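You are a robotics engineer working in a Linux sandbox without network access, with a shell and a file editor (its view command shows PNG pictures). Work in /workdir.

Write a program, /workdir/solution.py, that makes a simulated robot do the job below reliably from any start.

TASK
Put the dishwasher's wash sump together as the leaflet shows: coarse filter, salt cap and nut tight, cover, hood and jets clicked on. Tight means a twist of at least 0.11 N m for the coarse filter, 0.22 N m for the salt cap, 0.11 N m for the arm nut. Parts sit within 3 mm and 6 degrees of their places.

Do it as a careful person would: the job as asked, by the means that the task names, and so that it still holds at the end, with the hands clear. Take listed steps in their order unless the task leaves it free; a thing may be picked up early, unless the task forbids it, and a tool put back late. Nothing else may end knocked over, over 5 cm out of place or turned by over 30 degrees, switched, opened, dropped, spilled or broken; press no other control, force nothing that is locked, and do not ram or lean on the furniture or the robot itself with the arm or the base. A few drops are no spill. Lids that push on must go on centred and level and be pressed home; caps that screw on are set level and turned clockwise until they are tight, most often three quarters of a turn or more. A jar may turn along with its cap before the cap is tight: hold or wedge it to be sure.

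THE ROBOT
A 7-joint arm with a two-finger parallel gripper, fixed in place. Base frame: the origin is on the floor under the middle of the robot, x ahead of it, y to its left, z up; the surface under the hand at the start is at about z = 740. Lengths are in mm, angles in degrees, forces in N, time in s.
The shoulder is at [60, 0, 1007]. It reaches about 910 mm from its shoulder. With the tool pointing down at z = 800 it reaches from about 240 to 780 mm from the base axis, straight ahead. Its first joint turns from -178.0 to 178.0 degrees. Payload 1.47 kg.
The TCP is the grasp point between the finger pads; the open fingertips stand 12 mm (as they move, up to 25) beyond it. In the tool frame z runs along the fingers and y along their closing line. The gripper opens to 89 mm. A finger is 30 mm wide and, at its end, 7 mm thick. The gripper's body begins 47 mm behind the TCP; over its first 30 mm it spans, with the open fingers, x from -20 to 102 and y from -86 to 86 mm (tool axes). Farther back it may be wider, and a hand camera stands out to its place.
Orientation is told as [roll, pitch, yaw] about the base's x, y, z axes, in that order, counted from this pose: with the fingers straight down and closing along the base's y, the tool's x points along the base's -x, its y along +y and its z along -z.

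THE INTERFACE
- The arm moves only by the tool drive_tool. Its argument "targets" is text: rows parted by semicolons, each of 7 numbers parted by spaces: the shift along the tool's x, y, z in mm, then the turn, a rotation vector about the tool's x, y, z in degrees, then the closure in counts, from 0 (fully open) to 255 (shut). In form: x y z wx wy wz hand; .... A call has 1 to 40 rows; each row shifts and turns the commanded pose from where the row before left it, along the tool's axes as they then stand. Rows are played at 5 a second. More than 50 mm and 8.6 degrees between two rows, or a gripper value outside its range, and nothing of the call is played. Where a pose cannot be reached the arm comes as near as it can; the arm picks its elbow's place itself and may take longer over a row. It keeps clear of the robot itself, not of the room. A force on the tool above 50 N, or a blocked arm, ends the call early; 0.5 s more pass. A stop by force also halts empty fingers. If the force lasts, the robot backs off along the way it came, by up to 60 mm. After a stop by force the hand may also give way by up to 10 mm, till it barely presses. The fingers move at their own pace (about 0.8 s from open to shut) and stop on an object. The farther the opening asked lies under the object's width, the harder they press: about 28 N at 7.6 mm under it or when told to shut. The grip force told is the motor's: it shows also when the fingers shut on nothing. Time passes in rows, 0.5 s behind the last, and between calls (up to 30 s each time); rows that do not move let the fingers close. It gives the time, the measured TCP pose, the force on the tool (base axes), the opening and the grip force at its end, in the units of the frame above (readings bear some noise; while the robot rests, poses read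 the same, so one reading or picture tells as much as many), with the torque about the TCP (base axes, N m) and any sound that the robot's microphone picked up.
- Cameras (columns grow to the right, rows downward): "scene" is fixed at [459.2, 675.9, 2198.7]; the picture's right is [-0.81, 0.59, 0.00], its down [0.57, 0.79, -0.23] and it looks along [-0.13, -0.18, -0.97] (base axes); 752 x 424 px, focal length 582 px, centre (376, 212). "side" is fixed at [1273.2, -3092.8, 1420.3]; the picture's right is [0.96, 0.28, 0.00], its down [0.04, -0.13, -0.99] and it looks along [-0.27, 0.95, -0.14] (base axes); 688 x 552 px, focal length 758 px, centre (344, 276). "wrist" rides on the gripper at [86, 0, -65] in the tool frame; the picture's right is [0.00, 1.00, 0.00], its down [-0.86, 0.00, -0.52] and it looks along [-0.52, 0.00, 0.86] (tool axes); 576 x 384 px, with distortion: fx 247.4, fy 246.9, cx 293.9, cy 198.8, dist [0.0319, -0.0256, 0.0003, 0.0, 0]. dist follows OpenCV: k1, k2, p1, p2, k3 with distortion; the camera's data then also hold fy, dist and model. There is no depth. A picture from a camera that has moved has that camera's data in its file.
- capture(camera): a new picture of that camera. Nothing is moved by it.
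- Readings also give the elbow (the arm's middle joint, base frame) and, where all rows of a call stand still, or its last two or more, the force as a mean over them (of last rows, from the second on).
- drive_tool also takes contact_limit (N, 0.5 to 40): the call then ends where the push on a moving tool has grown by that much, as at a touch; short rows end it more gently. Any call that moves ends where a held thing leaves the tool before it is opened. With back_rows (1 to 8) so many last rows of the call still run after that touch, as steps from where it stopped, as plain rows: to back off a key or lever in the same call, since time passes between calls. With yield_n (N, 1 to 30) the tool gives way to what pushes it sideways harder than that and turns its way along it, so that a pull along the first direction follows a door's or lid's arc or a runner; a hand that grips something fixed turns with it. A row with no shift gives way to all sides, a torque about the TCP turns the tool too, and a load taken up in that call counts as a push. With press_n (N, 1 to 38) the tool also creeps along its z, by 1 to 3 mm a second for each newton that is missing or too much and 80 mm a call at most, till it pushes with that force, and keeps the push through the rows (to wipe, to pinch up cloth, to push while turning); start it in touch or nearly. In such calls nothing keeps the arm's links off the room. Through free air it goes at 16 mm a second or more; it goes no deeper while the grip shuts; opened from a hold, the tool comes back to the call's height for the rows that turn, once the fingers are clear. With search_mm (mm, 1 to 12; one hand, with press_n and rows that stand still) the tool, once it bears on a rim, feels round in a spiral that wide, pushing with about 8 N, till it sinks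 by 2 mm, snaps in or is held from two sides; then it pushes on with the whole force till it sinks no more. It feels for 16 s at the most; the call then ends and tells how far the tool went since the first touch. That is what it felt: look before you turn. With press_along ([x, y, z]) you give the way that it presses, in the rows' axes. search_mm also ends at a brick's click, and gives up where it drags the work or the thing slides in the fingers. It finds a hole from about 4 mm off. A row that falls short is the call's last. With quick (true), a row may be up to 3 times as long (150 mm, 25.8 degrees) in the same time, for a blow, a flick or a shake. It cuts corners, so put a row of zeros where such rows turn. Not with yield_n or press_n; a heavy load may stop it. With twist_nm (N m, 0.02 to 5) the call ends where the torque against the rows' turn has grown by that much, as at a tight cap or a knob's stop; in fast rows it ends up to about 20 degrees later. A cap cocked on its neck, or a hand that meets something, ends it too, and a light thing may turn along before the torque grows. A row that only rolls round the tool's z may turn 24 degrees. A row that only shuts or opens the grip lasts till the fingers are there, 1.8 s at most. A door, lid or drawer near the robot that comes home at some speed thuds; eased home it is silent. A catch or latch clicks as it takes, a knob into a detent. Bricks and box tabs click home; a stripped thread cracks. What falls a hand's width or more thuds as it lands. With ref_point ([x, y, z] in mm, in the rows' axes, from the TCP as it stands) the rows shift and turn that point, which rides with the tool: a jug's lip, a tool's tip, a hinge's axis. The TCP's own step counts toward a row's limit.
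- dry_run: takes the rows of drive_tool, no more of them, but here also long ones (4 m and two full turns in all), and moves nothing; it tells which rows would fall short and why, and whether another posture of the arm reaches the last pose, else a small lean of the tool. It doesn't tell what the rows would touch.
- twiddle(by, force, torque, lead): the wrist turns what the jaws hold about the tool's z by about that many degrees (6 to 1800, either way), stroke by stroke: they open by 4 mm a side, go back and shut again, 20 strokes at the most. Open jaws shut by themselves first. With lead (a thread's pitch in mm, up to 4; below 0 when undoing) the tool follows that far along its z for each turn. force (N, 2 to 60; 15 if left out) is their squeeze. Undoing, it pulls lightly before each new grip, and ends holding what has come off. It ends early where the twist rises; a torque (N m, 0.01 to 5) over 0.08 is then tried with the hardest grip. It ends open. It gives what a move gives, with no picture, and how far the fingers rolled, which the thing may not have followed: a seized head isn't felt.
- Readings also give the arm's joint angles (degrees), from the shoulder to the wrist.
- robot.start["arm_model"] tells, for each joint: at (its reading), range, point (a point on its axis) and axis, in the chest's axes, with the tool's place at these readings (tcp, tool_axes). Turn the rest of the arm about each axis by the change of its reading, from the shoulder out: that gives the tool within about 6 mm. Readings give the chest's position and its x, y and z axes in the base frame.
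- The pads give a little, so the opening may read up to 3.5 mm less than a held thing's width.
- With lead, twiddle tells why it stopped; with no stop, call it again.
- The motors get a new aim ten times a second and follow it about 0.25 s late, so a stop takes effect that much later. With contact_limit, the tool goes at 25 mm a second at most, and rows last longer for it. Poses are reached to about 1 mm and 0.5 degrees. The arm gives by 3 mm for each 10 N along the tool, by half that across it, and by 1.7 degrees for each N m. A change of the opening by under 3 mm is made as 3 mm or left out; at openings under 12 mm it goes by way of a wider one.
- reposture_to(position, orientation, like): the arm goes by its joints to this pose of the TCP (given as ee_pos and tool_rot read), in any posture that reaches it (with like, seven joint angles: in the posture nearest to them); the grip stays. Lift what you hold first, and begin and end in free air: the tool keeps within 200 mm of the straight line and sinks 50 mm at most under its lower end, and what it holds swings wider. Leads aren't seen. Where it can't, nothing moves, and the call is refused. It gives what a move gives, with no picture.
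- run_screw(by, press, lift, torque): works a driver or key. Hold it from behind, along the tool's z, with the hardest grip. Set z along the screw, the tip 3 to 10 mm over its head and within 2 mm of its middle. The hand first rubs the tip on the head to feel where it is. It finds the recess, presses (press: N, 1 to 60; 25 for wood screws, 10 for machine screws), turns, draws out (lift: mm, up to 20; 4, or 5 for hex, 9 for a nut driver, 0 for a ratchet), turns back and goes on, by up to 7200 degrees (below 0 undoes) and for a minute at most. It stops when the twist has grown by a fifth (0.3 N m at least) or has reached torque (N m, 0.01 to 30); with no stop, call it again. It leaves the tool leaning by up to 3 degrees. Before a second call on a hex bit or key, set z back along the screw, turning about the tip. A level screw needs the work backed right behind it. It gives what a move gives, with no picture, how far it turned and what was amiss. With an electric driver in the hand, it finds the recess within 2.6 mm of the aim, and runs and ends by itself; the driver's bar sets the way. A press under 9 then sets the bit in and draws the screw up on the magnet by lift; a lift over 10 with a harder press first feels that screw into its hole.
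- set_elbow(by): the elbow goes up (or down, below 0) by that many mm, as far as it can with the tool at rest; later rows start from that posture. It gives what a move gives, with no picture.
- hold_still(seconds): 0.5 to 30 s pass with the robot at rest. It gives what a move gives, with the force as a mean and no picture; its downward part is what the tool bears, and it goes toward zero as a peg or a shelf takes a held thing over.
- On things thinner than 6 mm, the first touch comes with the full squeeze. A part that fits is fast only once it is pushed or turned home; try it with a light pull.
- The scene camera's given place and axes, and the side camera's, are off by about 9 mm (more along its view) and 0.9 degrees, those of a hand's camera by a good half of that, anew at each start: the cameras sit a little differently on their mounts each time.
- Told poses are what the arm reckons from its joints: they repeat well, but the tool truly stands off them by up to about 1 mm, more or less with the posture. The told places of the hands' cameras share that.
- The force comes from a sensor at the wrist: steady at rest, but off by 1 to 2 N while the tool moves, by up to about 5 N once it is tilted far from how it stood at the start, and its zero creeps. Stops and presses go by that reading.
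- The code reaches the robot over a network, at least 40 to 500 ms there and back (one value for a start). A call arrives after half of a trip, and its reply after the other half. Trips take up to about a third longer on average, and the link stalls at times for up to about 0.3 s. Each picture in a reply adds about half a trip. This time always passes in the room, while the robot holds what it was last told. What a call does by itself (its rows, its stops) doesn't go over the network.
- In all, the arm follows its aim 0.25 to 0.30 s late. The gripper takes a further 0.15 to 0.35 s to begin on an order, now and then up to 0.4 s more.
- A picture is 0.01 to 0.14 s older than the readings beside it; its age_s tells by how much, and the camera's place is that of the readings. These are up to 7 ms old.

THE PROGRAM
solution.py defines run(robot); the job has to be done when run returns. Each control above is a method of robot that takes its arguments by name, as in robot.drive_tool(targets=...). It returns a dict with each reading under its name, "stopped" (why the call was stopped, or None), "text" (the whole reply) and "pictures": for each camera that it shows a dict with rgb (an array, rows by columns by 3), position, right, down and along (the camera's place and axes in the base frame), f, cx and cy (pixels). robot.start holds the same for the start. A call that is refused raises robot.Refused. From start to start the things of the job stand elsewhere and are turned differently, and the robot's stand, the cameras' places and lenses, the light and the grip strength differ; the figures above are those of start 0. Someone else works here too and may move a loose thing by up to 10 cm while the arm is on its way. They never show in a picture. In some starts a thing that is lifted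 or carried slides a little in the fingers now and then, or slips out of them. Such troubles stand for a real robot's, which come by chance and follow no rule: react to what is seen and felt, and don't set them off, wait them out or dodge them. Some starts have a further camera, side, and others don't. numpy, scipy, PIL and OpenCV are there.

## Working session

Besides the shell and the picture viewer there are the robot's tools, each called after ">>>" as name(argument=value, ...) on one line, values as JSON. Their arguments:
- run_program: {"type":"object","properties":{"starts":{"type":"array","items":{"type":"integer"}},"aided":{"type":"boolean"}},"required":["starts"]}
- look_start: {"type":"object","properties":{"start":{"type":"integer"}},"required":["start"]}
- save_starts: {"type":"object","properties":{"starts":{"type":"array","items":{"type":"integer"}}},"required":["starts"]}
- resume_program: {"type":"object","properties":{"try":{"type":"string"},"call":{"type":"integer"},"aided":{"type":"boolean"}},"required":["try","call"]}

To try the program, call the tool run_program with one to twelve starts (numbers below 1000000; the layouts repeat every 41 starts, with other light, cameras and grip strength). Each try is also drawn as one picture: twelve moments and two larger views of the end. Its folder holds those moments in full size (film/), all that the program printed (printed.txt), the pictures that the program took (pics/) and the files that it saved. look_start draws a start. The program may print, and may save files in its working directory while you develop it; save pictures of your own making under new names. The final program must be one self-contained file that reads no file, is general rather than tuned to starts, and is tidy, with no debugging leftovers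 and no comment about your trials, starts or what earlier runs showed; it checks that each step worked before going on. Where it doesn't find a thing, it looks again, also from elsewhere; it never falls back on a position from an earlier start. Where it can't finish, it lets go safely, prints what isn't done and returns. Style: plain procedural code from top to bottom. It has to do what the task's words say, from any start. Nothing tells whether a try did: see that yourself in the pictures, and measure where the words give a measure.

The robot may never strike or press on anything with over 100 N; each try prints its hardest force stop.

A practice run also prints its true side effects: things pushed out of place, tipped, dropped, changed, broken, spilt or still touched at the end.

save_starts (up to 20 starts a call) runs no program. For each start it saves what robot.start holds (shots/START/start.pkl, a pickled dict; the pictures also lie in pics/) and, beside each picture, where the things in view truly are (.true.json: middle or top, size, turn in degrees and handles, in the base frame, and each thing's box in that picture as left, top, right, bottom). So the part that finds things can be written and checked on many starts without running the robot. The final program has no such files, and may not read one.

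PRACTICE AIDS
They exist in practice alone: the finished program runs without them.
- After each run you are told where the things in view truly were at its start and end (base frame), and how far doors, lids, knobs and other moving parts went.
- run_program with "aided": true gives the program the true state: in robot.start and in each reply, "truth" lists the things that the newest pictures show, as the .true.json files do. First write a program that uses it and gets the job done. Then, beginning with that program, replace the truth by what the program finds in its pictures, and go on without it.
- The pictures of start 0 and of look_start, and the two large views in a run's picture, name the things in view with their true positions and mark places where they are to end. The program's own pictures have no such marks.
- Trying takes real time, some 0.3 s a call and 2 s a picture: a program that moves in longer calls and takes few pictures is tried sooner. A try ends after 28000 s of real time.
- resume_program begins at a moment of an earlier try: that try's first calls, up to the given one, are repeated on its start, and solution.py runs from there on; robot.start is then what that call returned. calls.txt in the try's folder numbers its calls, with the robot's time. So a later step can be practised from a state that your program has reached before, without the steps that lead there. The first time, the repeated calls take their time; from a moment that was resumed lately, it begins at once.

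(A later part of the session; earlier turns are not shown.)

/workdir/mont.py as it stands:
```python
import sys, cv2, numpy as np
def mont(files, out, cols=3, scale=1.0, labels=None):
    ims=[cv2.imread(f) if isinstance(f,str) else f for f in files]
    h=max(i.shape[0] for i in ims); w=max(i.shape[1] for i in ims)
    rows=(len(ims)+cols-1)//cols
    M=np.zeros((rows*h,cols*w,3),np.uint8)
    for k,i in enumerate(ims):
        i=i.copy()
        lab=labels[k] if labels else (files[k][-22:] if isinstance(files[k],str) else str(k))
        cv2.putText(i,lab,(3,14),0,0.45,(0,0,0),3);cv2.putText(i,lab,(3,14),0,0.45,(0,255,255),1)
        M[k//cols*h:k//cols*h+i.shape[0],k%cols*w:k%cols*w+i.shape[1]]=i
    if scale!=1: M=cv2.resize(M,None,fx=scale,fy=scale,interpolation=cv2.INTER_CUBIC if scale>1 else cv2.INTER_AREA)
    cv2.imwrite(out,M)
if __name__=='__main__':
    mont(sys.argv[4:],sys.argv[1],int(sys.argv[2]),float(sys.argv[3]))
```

View /workdir/v/b.png

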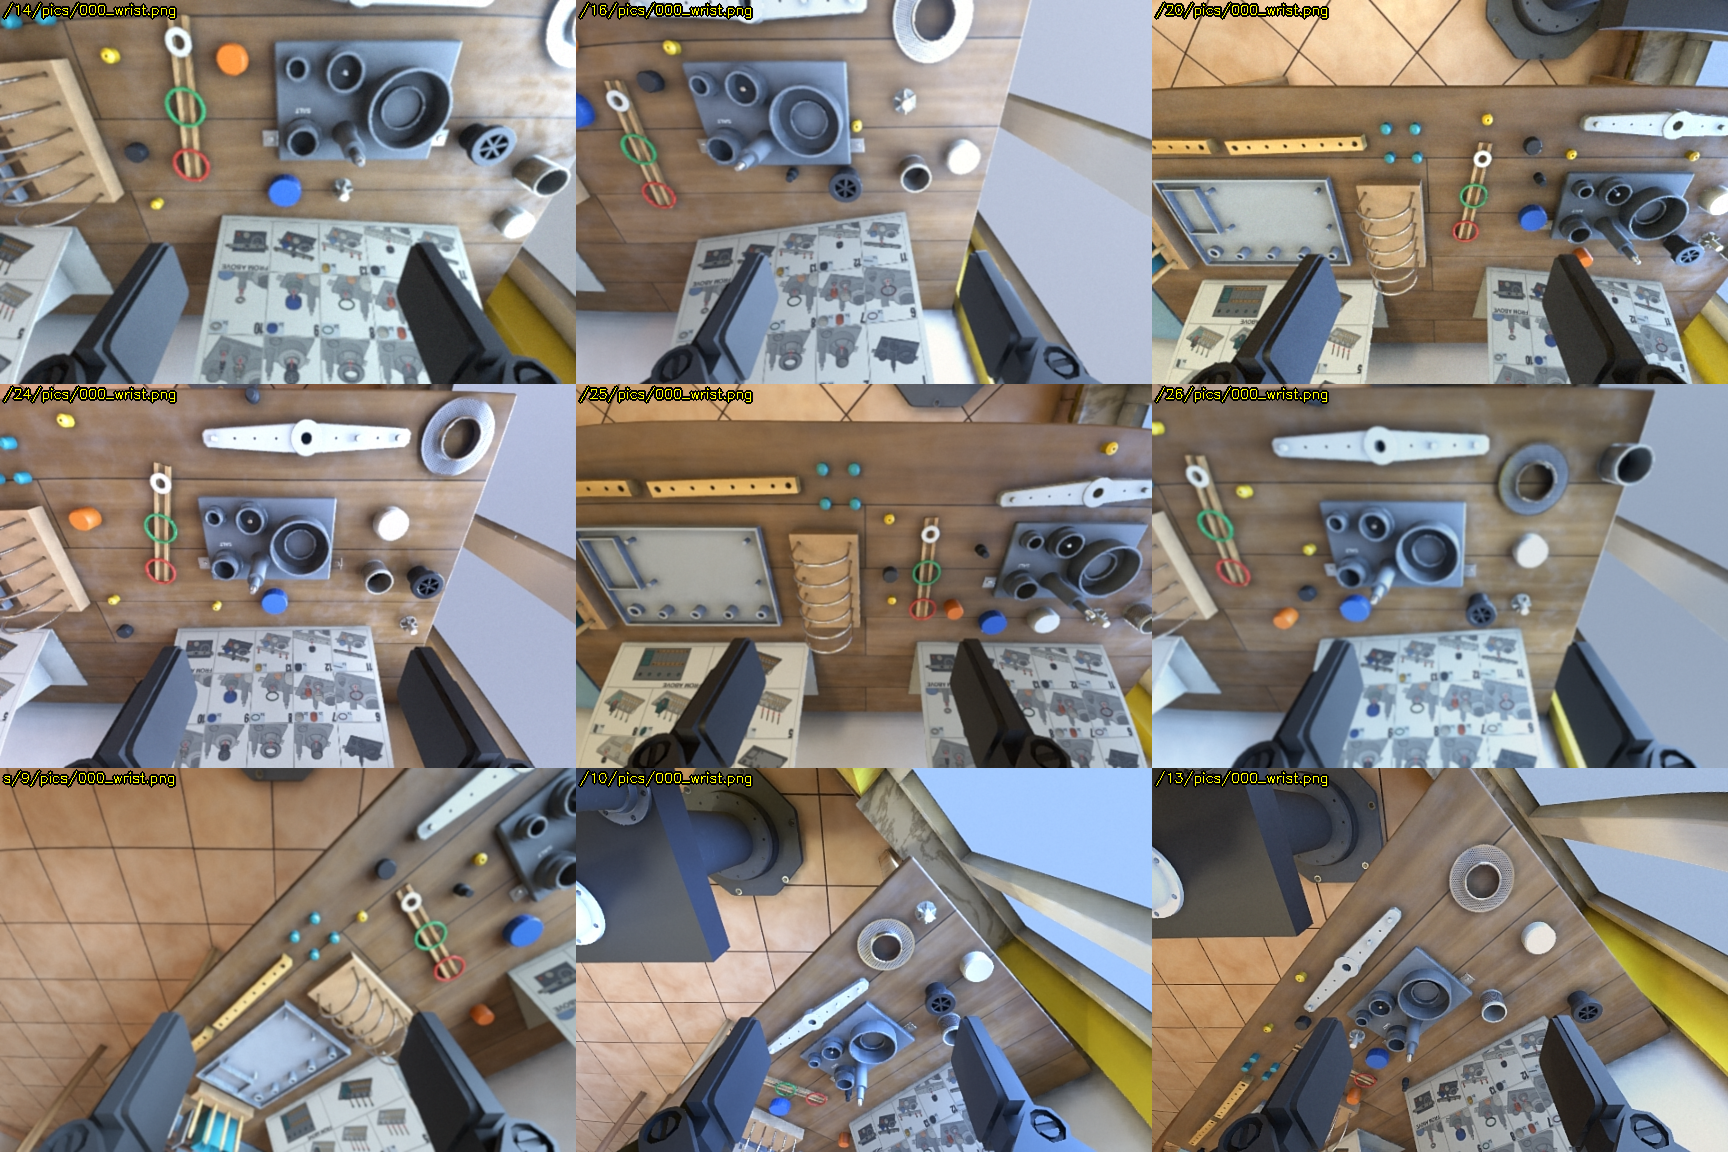

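View /workdir/v/c.png

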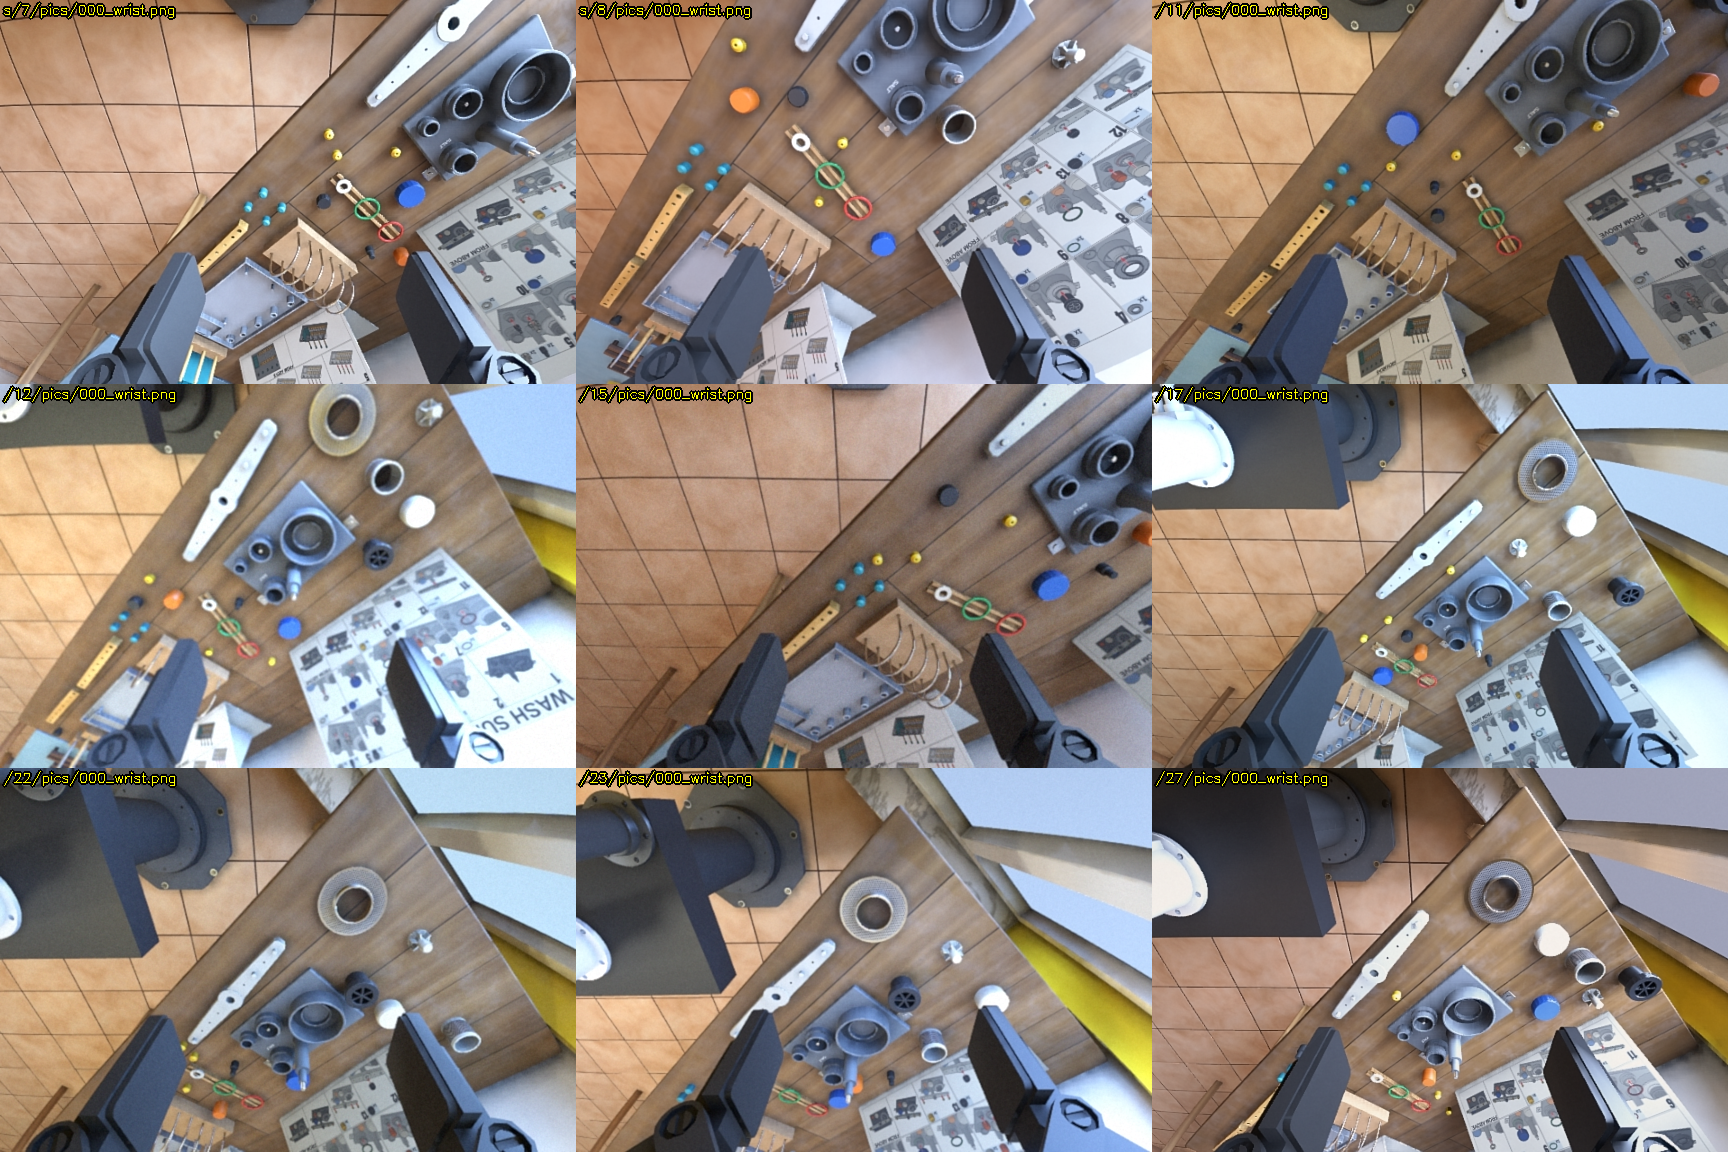

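```bash
cd /workdir; cat > devlib.py <<'EOF'
import numpy as np, cv2, pickle, time, os
from scipy.spatial.transform import Rotation as Rot
R0=np.diag([-1.,1.,-1.])
S={}
def rot_of(rpy): return Rot.from_euler('xyz',rpy,degrees=True).as_matrix()@R0
def rpy_of(R): return Rot.from_matrix(R@R0.T).as_euler('xyz',degrees=True)
def init(robot):
    S['robot']=robot; S['r']=robot.start; S['grip']=0; S['n']=0; S['log']=[]
def pose(): return np.array(S['r']['ee_pos'],float), rot_of(S['r']['tool_rot'])
def rows_to(p0,Ra,p1,Rb,grip,step=45,turn=8):
    rv=Rot.from_matrix(Ra.T@Rb).as_rotvec(degrees=True)
    n=int(max(1,np.ceil(np.linalg.norm(p1-p0)/step),np.ceil(np.linalg.norm(rv)/turn)))
    out=[];R=Ra
    for i in range(n):
        out.append([*(R.T@(p1-p0)/n),*(rv/n),grip]); R=R@Rot.from_rotvec(rv/n,degrees=True).as_matrix()
    return out
def txt(rows): return '; '.join(' '.join('%.3f'%v for v in r[:6])+' %d'%r[6] for r in rows)
def show(tag=''):
    r=S['r']; print(tag,'t=%.1f'%r['clock'],r['ee_pos'],r['tool_rot'],'F',r['wrist_force'],'T',r['torque'],'w',r['width'],r['gripper_force'],'stop:',r['stopped'],{k:v for k,v in r.items() if k not in('clock','ee_pos','tool_rot','wrist_force','torque','width','gripper_force','stopped','text','pictures','joint angles','elbow','chest position','chest axes','truth','arm_model')})
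def drive(rows,**kw):
    for i in range(0,len(rows),40):
        S['r']=S['robot'].drive_tool(targets=txt(rows[i:i+40]),**kw)
        if S['r']['stopped']: break
    S['grip']=rows[-1][6]
    return S['r']
def go(p,rpy=None,grip=None,step=45,settle=1,**kw):
    p0,Ra=pose(); Rb=Ra if rpy is None else (rot_of(rpy) if np.ndim(rpy)==1 else rpy)
    g=S['grip'] if grip is None else grip
    return drive(rows_to(p0,Ra,np.array(p,float),Rb,g,step)+[[0]*6+[g]]*settle,**kw)
def snap(name=None):
    r=S['robot'].capture(camera='wrist'); pic=dict(r['pictures']['wrist'])
    pic['ee']=S['r']['ee_pos'];pic['rot']=S['r']['tool_rot'];pic['width']=S['r']['width'];pic['truth']=r.get('truth');pic['name']=name
    S['log'].append(pic)
    return pic
def dump(): pickle.dump(S['log'],open('log.pkl','wb'))
CAM=np.array([86,0,-65.]); ALONG=np.array([-0.5177,0,0.8556])
def view(target,dist,rpy):
    R=rot_of(rpy); return np.array(target,float)-R@(CAM+ALONG*dist)
EOF
cat > e1.py <<'EOF'
def run(robot):
    init(robot)
    print(robot.start.keys()); print(robot.start.get('truth'))
    a=np.radians(-3); fx=np.array([np.cos(a),np.sin(a),0]); fy=np.array([-np.sin(a),np.cos(a),0])
    bottom=np.array([744,-1,740])-fx*96.5
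    up=fx*0.45+np.array([0,0,0.893])
    for h in (215,130,60):
        for y in (-160,-80,0,80,160)[::(1 if h!=130 else -1)]:
            rpy=[0,-28 if h>100 else -12,-3]
            p=view(bottom+up*h+fy*y,165 if h>100 else 175,rpy)
            r=go(p,rpy); show(str(p.round()))
            if S['n']==0: print(r['text'], r['pictures'].keys()); S['n']=1
            snap()
    dump()
EOF
cat devlib.py e1.py > solution.py
```

```text
(no output)
```

>>> run_program(starts=[14], aided=true)

```text
start 14: the program ran to its end; ended at 23 s after 30 calls; force stops 0; side effects: none; picture: runs/004_start14/film.png
truly, at the start (base frame, mm): fine filter middle [549.0, 290.0, 763.0], turned 94.0 degrees; filter plate middle [353.0, 270.0, 749.0], turned 89.0 degrees; pump impeller middle [581.0, 0.0, 757.0], turned -76.0 degrees; pump seal middle [537.0, -235.0, 751.0], turned -98.0 degrees; salt seal middle [452.0, -224.0, 751.0], turned -98.0 degrees; bearing ring middle [378.0, -214.0, 751.0], turned -98.0 degrees; spray arm middle [324.0, -4.0, 752.0], turned 86.0 degrees; coarse filter middle [496.0, 181.0, 764.0], turned -75.0 degrees; pump cover middle [646.0, 302.0, 753.0], turned -24.0 degrees; valve hood middle [395.0, -152.0, 754.0], turned -39.0 degrees; salt cap middle [582.0, -93.0, 750.0], turned 178.0 degrees; arm nut middle [517.0, -312.0, 749.0], turned 17.0 degrees; spray jet middle [609.0, -311.0, 748.0], turned 17.0 degrees; spray jet middle [391.0, -304.0, 748.0], turned -126.0 degrees; ring rest middle [457.0, -224.0, 744.0], turned -98.0 degrees; sump leaflet middle [744.0, -1.0, 873.0], turned -93.0 degrees
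truly, at the end (base frame, mm): fine filter middle [549.0, 290.0, 763.0], turned 94.0 degrees; filter plate middle [353.0, 270.0, 749.0], turned 89.0 degrees; pump impeller middle [581.0, 0.0, 757.0], turned -76.0 degrees; spray arm middle [324.0, -4.0, 752.0], turned 86.0 degrees; coarse filter middle [496.0, 181.0, 764.0], turned -75.0 degrees; pump cover middle [646.0, 302.0, 753.0], turned -24.0 degrees; valve hood middle [395.0, -152.0, 754.0], turned -39.0 degrees; salt cap middle [582.0, -93.0, 750.0], turned 178.0 degrees; sump leaflet middle [744.0, -1.0, 873.0], turned -93.0 degrees
-360.0]}
[ 709.    1. 1000.] t=4.9 [709.3, 0.9, 999.5] [-0.1, -27.9, -2.8] F [-0.2, -0.2, -0.5] T [0.06, -0.07, 0.03] w 88.7 0.1 stop: None {"joints allow a turn about the tool's z of": [0.0, -360.0]}
[ 713.   81. 1000.] t=6.4 [713.8, 80.7, 999.6] [0.0, -28.3, -3.1] F [-0.4, -0.5, -0.3] T [0.06, -0.08, 0.04] w 88.7 0.1 stop: None {"joints allow a turn about the tool's z of": [10.0, -360.0]}
[ 717.  161. 1000.] t=8.5 [717.2, 160.6, 998.6] [-0.2, -27.9, -3.0] F [-0.2, -0.4, -0.5] T [0.04, -0.06, 0.03] w 88.7 0.0 stop: None {"joints allow a turn about the tool's z of": [0.0, -360.0]}
[679. 163. 924.] t=10.6 [679.7, 163.1, 924.0] [-0.2, -27.9, -2.9] F [-0.4, -0.5, -0.3] T [0.07, -0.09, 0.04] w 88.7 0.1 stop: None {"joints allow a turn about the tool's z of": [10.0, -360.0]}
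[675.  83. 924.] t=11.9 [674.7, 82.7, 923.7] [0.3, -28.1, -3.1] F [-0.1, -0.4, -0.3] T [0.05, -0.02, 0.03] w 88.7 0.1 stop: None {"joints allow a turn about the tool's z of": [20.0, -360.0]}
[671.   3. 924.] t=13.3 [670.4, 2.6, 923.1] [0.0, -28.0, -3.1] F [-0.6, -0.1, -0.4] T [0.01, -0.1, 0.02] w 88.7 0.1 stop: None {"joints allow a turn about the tool's z of": [30.0, -360.0]}
[667. -77. 924.] t=14.6 [667.4, -77.3, 924.6] [0.1, -28.1, -3.1] F [-0.3, -0.6, -0.3] T [0.08, -0.06, 0.05] w 88.7 0.0 stop: None {"joints allow a turn about the tool's z of": [40.0, -360.0]}
[ 662. -157.  924.] t=16.1 [662.5, -157.1, 923.0] [0.0, -28.0, -2.9] F [-0.3, -0.3, -0.4] T [0.04, -0.06, 0.02] w 88.7 0.0 stop: None {"joints allow a turn about the tool's z of": [50.0, -360.0]}
[ 644. -156.  876.] t=17.6 [643.6, -155.7, 875.6] [-0.1, -11.9, -3.1] F [0.1, 0.0, -0.4] T [-0.01, 0.0, 0.0] w 88.7 0.2 stop: None {"joints allow a turn about the tool's z of": [40.0, -340.0]}
[648. -76. 876.] t=19.0 [648.3, -75.5, 875.6] [-0.1, -11.9, -3.0] F [0.1, -0.4, -0.3] T [0.06, 0.0, 0.02] w 88.7 0.2 stop: None {"joints allow a turn about the tool's z of": [40.0, -350.0]}
[653.   4. 876.] t=20.5 [652.3, 3.6, 875.5] [0.1, -12.0, -2.9] F [-0.1, -0.5, 0.0] T [0.07, -0.02, 0.02] w 88.7 0.0 stop: None {"joints allow a turn about the tool's z of": [30.0, -360.0]}
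[657.  84. 876.] t=21.8 [656.6, 83.4, 875.3] [0.0, -12.0, -2.9] F [0.0, 0.0, -0.4] T [0.01, -0.01, 0.0] w 88.7 0.1 stop: None {"joints allow a turn about the tool's z of": [20.0, -360.0]}
[661. 164. 876.] t=23.1 [661.6, 163.9, 875.5] [0.0, -12.0, -3.0] F [0.0, -0.3, -0.4] T [0.03, -0.01, 0.02] w 88.7 0.0 stop: None {"joints allow a turn about the tool's z of": [10.0, -360.0]}
```

```bash
cd /workdir; ls runs/004_start14 runs/004_start14/pics | head -60; head -c 3500 runs/004_start14/printed.txt; cat runs/004_start14/calls.txt | head -5; python3 - <<'EOF'
import pickle,cv2,numpy as np
from mont import mont
L=pickle.load(open('runs/004_start14/log.pkl','rb'))
ims=[cv2.resize(p['rgb'][::-1,::-1,::-1],None,fx=1.6,fy=1.6,interpolation=cv2.INTER_CUBIC) for p in L]
mont([ims[i] for i in (4,3,2,1)],'v/a.png',2)
mont([ims[i] for i in (0,5,6,7)],'v/b.png',2)
mont([ims[i] for i in (8,9,14,13)],'v/c.png',2)
mont([ims[i] for i in (12,11,10)],'v/d.png',2)
EOF
```

```text
runs/004_start14:
calls.txt
film
film.png
log.pkl
pics
printed.txt
solution.py

runs/004_start14/pics:
000_scene.json
000_scene.png
000_side.json
000_side.png
000_wrist.json
000_wrist.png
002_wrist.json
002_wrist.png
004_wrist.json
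004_wrist.png
006_wrist.json
006_wrist.png
009_wrist.json
009_wrist.png
011_wrist.json
011_wrist.png
013_wrist.json
013_wrist.png
016_wrist.json
016_wrist.png
018_wrist.json
018_wrist.png
020_wrist.json
020_wrist.png
022_wrist.json
022_wrist.png
025_wrist.json
025_wrist.png
027_wrist.json
027_wrist.png
029_wrist.json
029_wrist.png
031_wrist.json
031_wrist.png
034_wrist.json
034_wrist.png
dict_keys(['stopped', 'text', 'clock', 'ee_pos', 'tool_rot', 'wrist_force', 'torque', 'width', 'gripper_force', 'joint angles', 'elbow', 'chest position', 'chest axes', 'truth', 'pictures', 'arm_model'])
[{'name': 'fine filter', 'centre': [549.0, 290.0, 763.0], 'size': [47.0, 47.0, 46.0], 'yaw': 94.0, 'tilt': 0, 'foot_top_z': [740.0, 786.0]}, {'name': 'filter plate', 'centre': [353.0, 270.0, 749.0], 'size': [98.0, 98.0, 19.0], 'yaw': 89.0, 'tilt': 0, 'foot_top_z': [740.0, 759.0]}, {'name': 'pump impeller', 'centre': [581.0, 0.0, 757.0], 'size': [33.0, 33.0, 34.0], 'yaw': -76.0, 'tilt': 0, 'foot_top_z': [740.0, 774.0]}, {'name': 'pump seal', 'centre': [537.0, -235.0, 751.0], 'size': [53.0, 53.0, 4.0], 'yaw': -98.0, 'tilt': 0, 'foot_top_z': [749.0, 753.0]}, {'name': 'salt seal', 'centre': [452.0, -224.0, 751.0], 'size': [51.0, 51.0, 4.0], 'yaw': -98.0, 'tilt': 0, 'foot_top_z': [749.0, 753.0]}, {'name': 'bearing ring', 'centre': [378.0, -214.0, 751.0], 'size': [29.0, 29.0, 4.0], 'yaw': -98.0, 'tilt': 0, 'foot_top_z': [749.0, 753.0]}, {'name': 'spray arm', 'centre': [324.0, -4.0, 752.0], 'size': [292.0, 43.0, 24.0], 'yaw': 86.0, 'tilt': 0, 'foot_top_z': [740.0, 764.0]}, {'name': 'coarse filter', 'centre': [496.0, 181.0, 764.0], 'size': [53.0, 53.0, 48.0], 'yaw': -75.0, 'tilt': 0, 'foot_top_z': [740.0, 788.0]}, {'name': 'pump cover', 'centre': [646.0, 302.0, 753.0], 'size': [52.0, 52.0, 26.0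], 'yaw': -24.0, 'tilt': 0, 'foot_top_z': [740.0, 766.0]}, {'name': 'valve hood', 'centre': [395.0, -152.0, 754.0], 'size': [33.0, 33.0, 29.0], 'yaw': -39.0, 'tilt': 0, 'foot_top_z': [740.0, 769.0]}, {'name': 'salt cap', 'centre': [582.0, -93.0, 750.0], 'size': [52.0, 52.0, 20.0], 'yaw': 178.0, 'tilt': 0, 'foot_top_z': [740.0, 760.0]}, {'name': 'arm nut', 'centre': [517.0, -312.0, 749.0], 'size': [28.0, 28.0, 18.0], 'yaw': 17.0, 'tilt': 0, 'foot_top_z': [740.0, 758.0]}, {'name': 'spray jet', 'centre': [609.0, -311.0, 748.0], 'size': [15.0, 15.0, 16.0], 'yaw': 17.0, 'tilt': 0, 'foot_top_z': [740.0, 756.0]}, {'name': 'spray jet', 'centre': [391.0, -304.0, 748.0], 'size': [15.0, 15.0, 16.0], 'yaw': -126.0, 'tilt': 0, 'foot_top_z': [740.0, 756.0]}, {'name': 'ring rest', 'centre': [457.0, -224.0, 744.0], 'size': [22.0, 215.0, 9.0], 'yaw': -98.0, 'tilt': 0, 'foot_top_z': [740.0, 749.0]}, {'name': 'sump leaflet', 'centre': [744.0, -1.0, 873.0], 'size': [420.0, 193.0, 265.0], 'yaw': -93.0, 'tilt': 0, 'foot_top_z': [740.0, 1005.0]}]
[ 701. -159. 1000.] t=2.0 [700.7, -159.2, 999.6] [-0.2, -27.9, -2.9] F [0.0, 0.0, -0.6] T [0.0, -0.04, 0.0] w 88.7 0.1 stop: None {"joints allow a turn about the tool's z of": [10.0, -360.0]}
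clock: 2.0
ee_pos: [700.7, -159.2, 999.6]
tool_rot: [-0.2, -27.9, -2.9]
wrist_force: [0.0, 0.0, -0.6]
torque: [0.0, -0.04, 0.0]
width: 88.7
gripper_force: 0.1
joint angles: [-36.0, 19.1, 23.5, 99.3, -3.2, 35.7, 169.6]
elbow: [187.2, -65.9, 1267.9]
joints allow a turn about the tool's z of: [10.0, -360.0]
chest position: [0.1, -0.1, 1007.1]
chest axes: [[1.0, 0.0, 0.0], [0.0, 1.0, 0.0], [0.0, 0.0, 1.0]] dict_keys([])
[ 705.  -79. 1000.] t=3.6 [704.7, -79.3, 999.8] [0.4, -28.1, -3.1] F [-0.2, -0.4, -0.2] T [0.05, -0.05, 0.03] w 88.7 0.0 stop: None {"joints allow a turn about the tool's z of": [0.0, -360.0]}
[ 709.    1. 1000.] t=4.9 [709.3, 0.9, 999.5] [-0.1, -27.9, -2.8] F [-0.2, -0.2, -0.5] T [0.06, -0.07, 0.03] w 88.7 0.1 stop: None {"joints allow a turn about the tool's z of": [0.0, -360.0]}
[ 713.   81. 1000.] t=6.4 [713.8, 80.7, 999.6] [0.0, -1 2.0 s drive_tool
2 2.1 s capture
3 3.6 s drive_tool
4 3.7 s capture
5 4.9 s drive_tool
```

View /workdir/v/a.png

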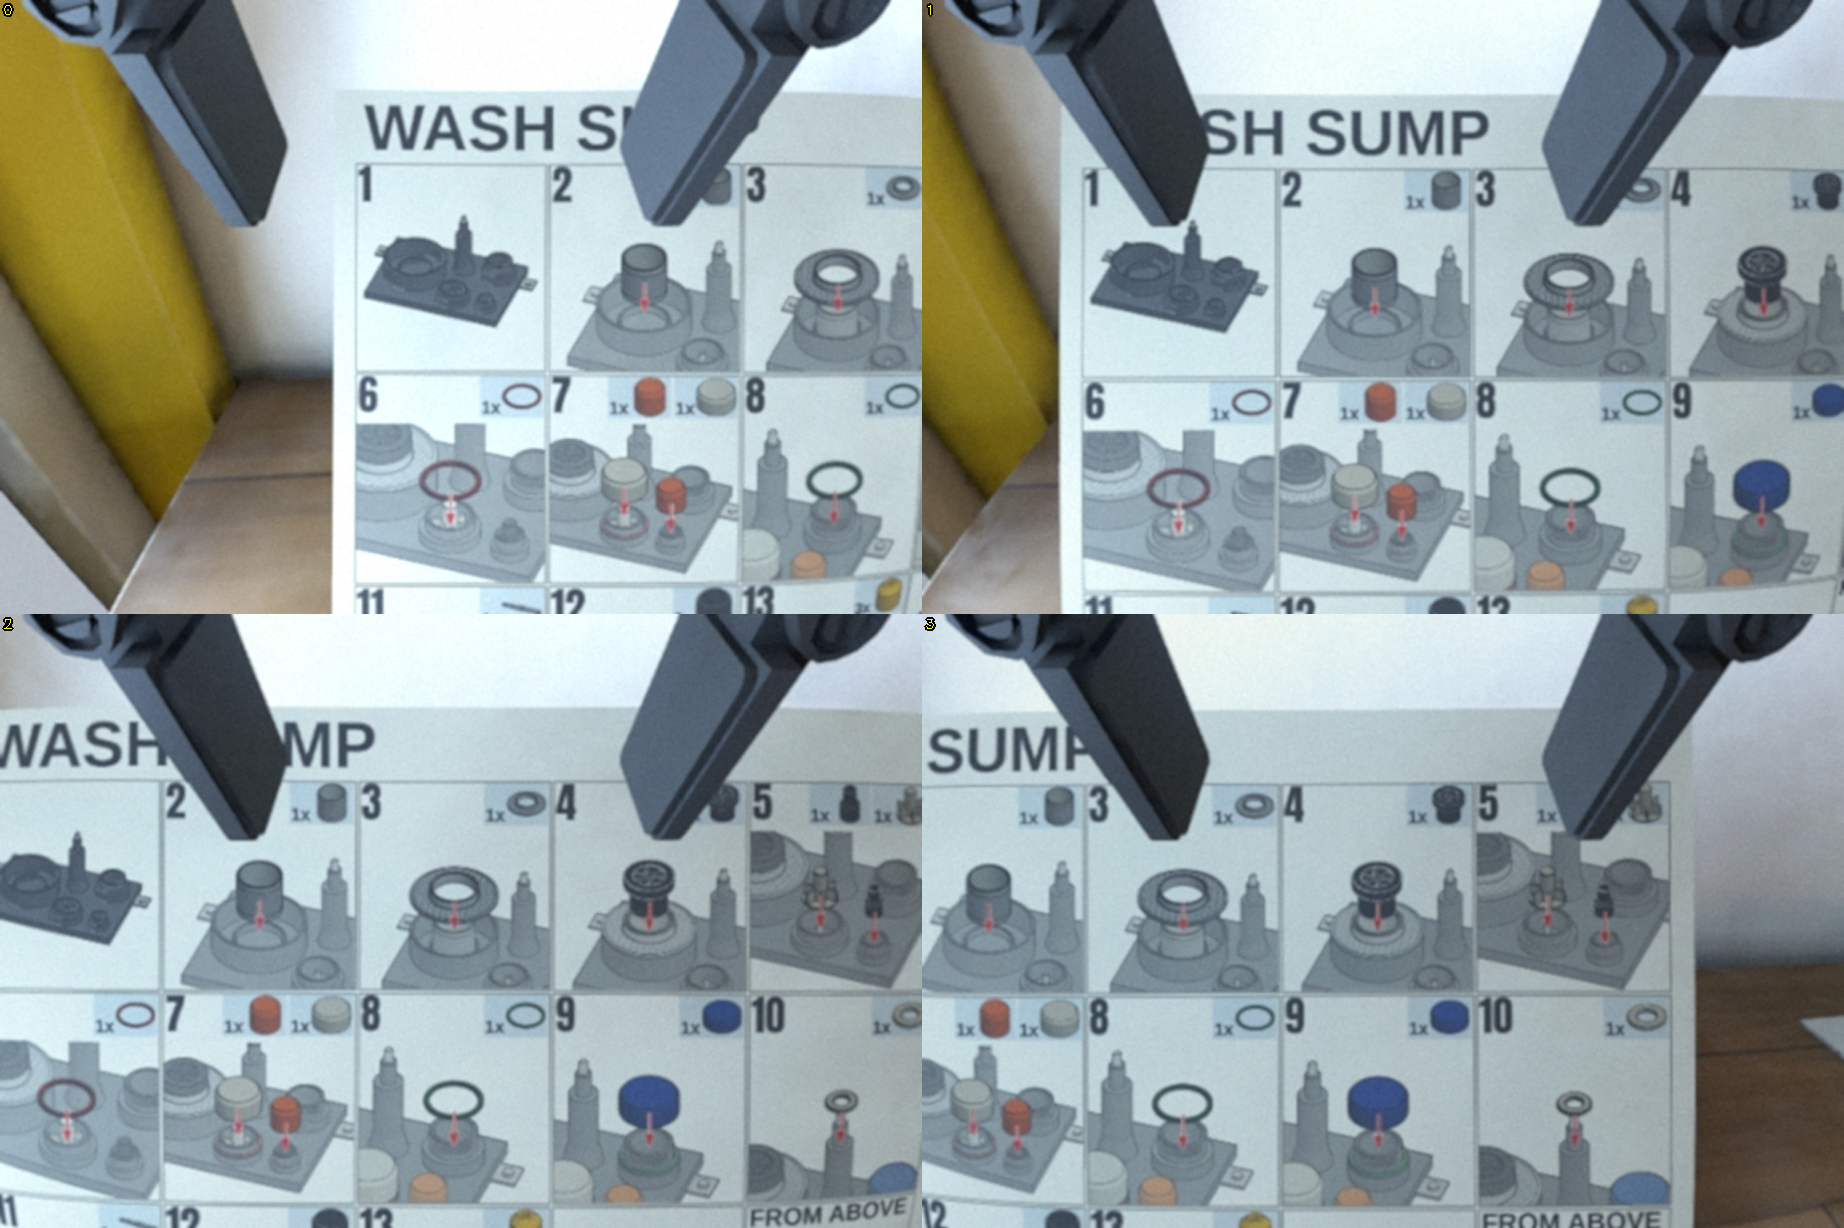

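View /workdir/v/c.png

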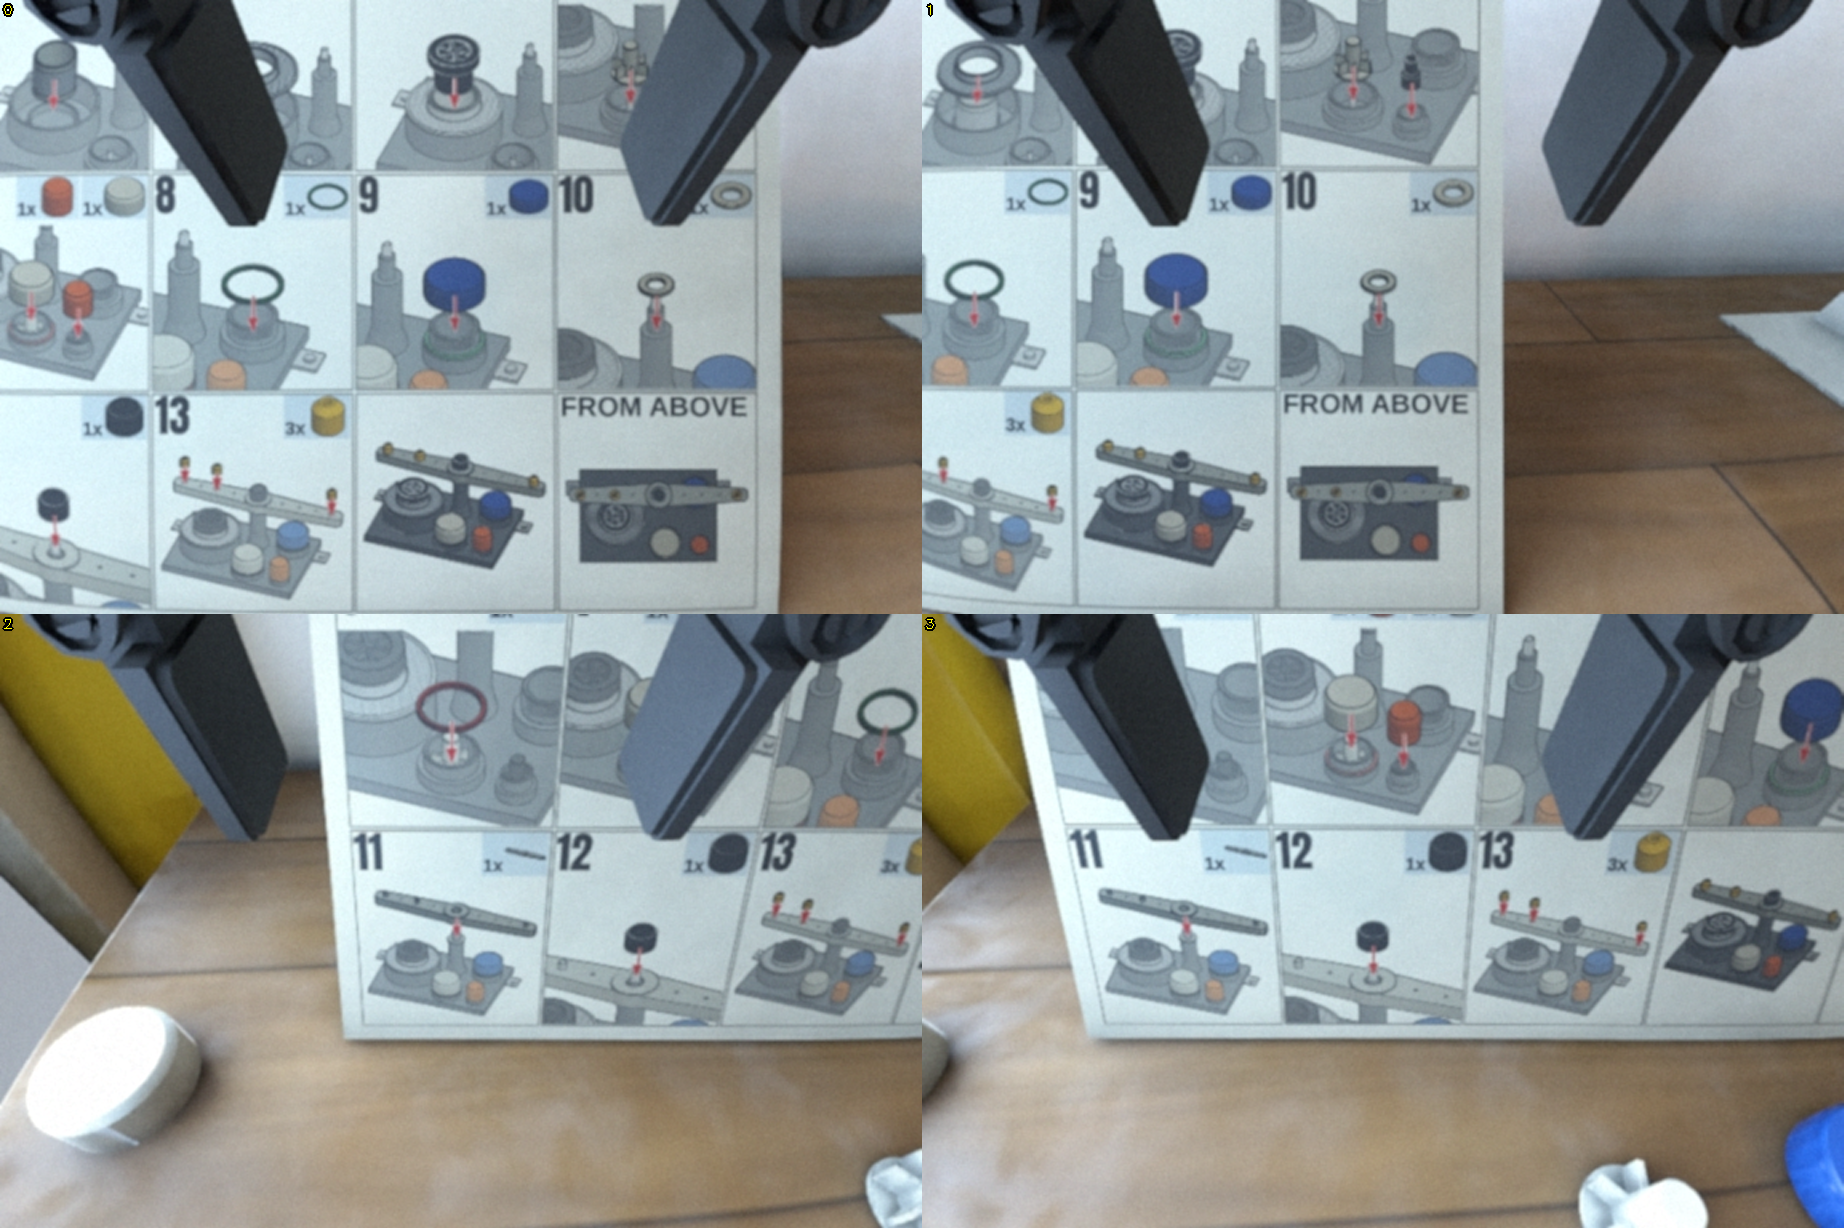

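View /workdir/v/d.png

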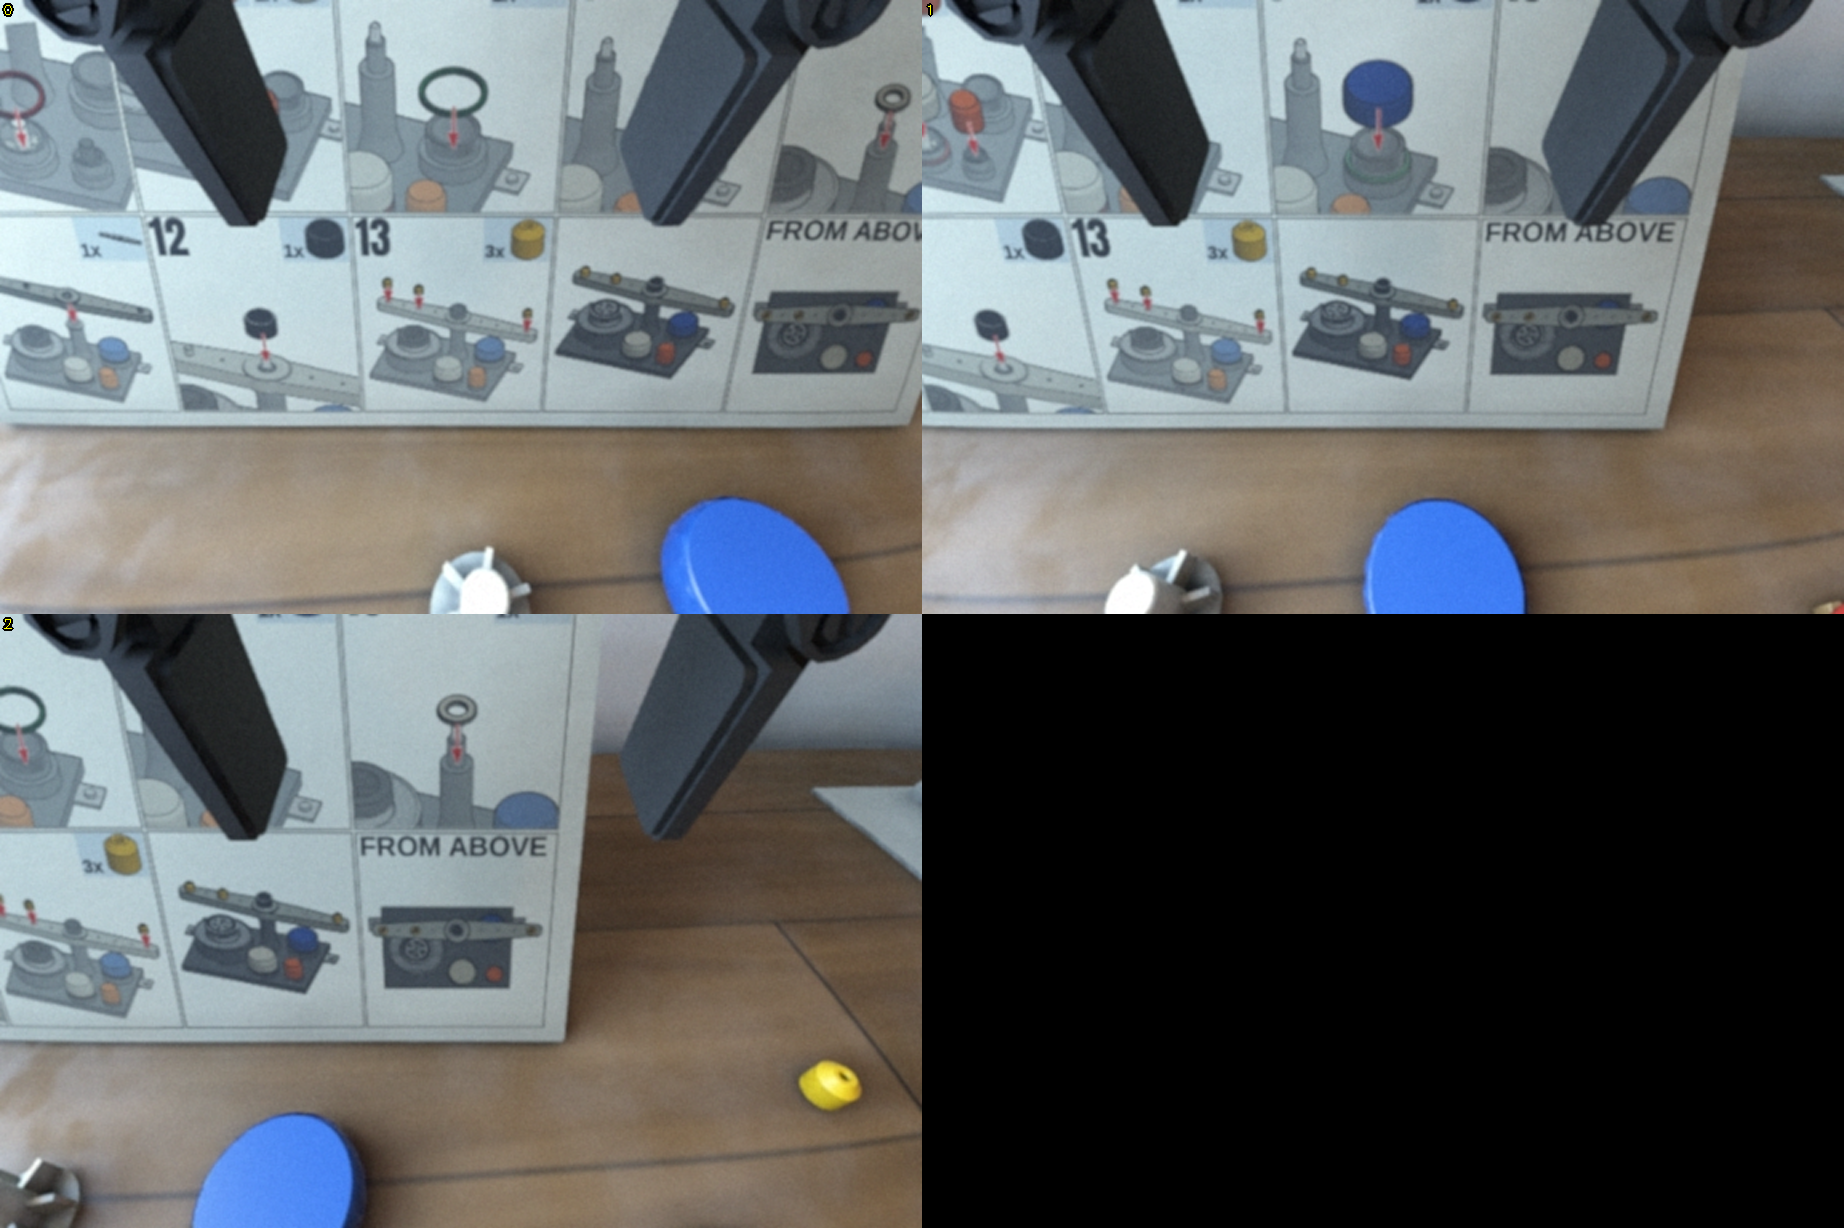

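```bash
cd /workdir; cat > e2.py <<'EOF'
def run(robot):
    init(robot)
    T={}
    for t in robot.start['truth']: T.setdefault(t['name'],t)
    c=np.array([470,50,780.])
    for yaw in (-20,-60,-100,-140,-180,-220,-260,-300):
        for d,pitch in ((250,0),(235,-15)):
            rpy=[0,pitch,yaw]
            p=view(c,d,rpy)
            if 130<-yaw<230 and pitch: rpy=[0,20,yaw]; p=view(c,d,rpy)
            r=go(p,rpy); show(str(p.round())); print(r['joint angles'])
            snap('sump')
    go([420,50,1000],[0,0,-170]); go([420,50,1000],[0,0,-30])
    for n in ['filter plate','pump impeller','fine filter','pump cover','coarse filter','salt cap','pump seal','salt seal','bearing ring','arm nut','valve hood','check valve','spray jet','spray arm']:
        c=np.array(T[n]['centre'])
        az=np.degrees(np.arctan2(c[1],c[0]))
        yaw=az-30
        p=pose()[0]; go([p[0],p[1],940]); 
        p=view(c,150,[0,0,yaw]); go([p[0],p[1],940],[0,0,yaw])
        go(p); show(n); snap(n)
    dump()
EOF
cat devlib.py e2.py > solution.py
```

```text
(no output)
```

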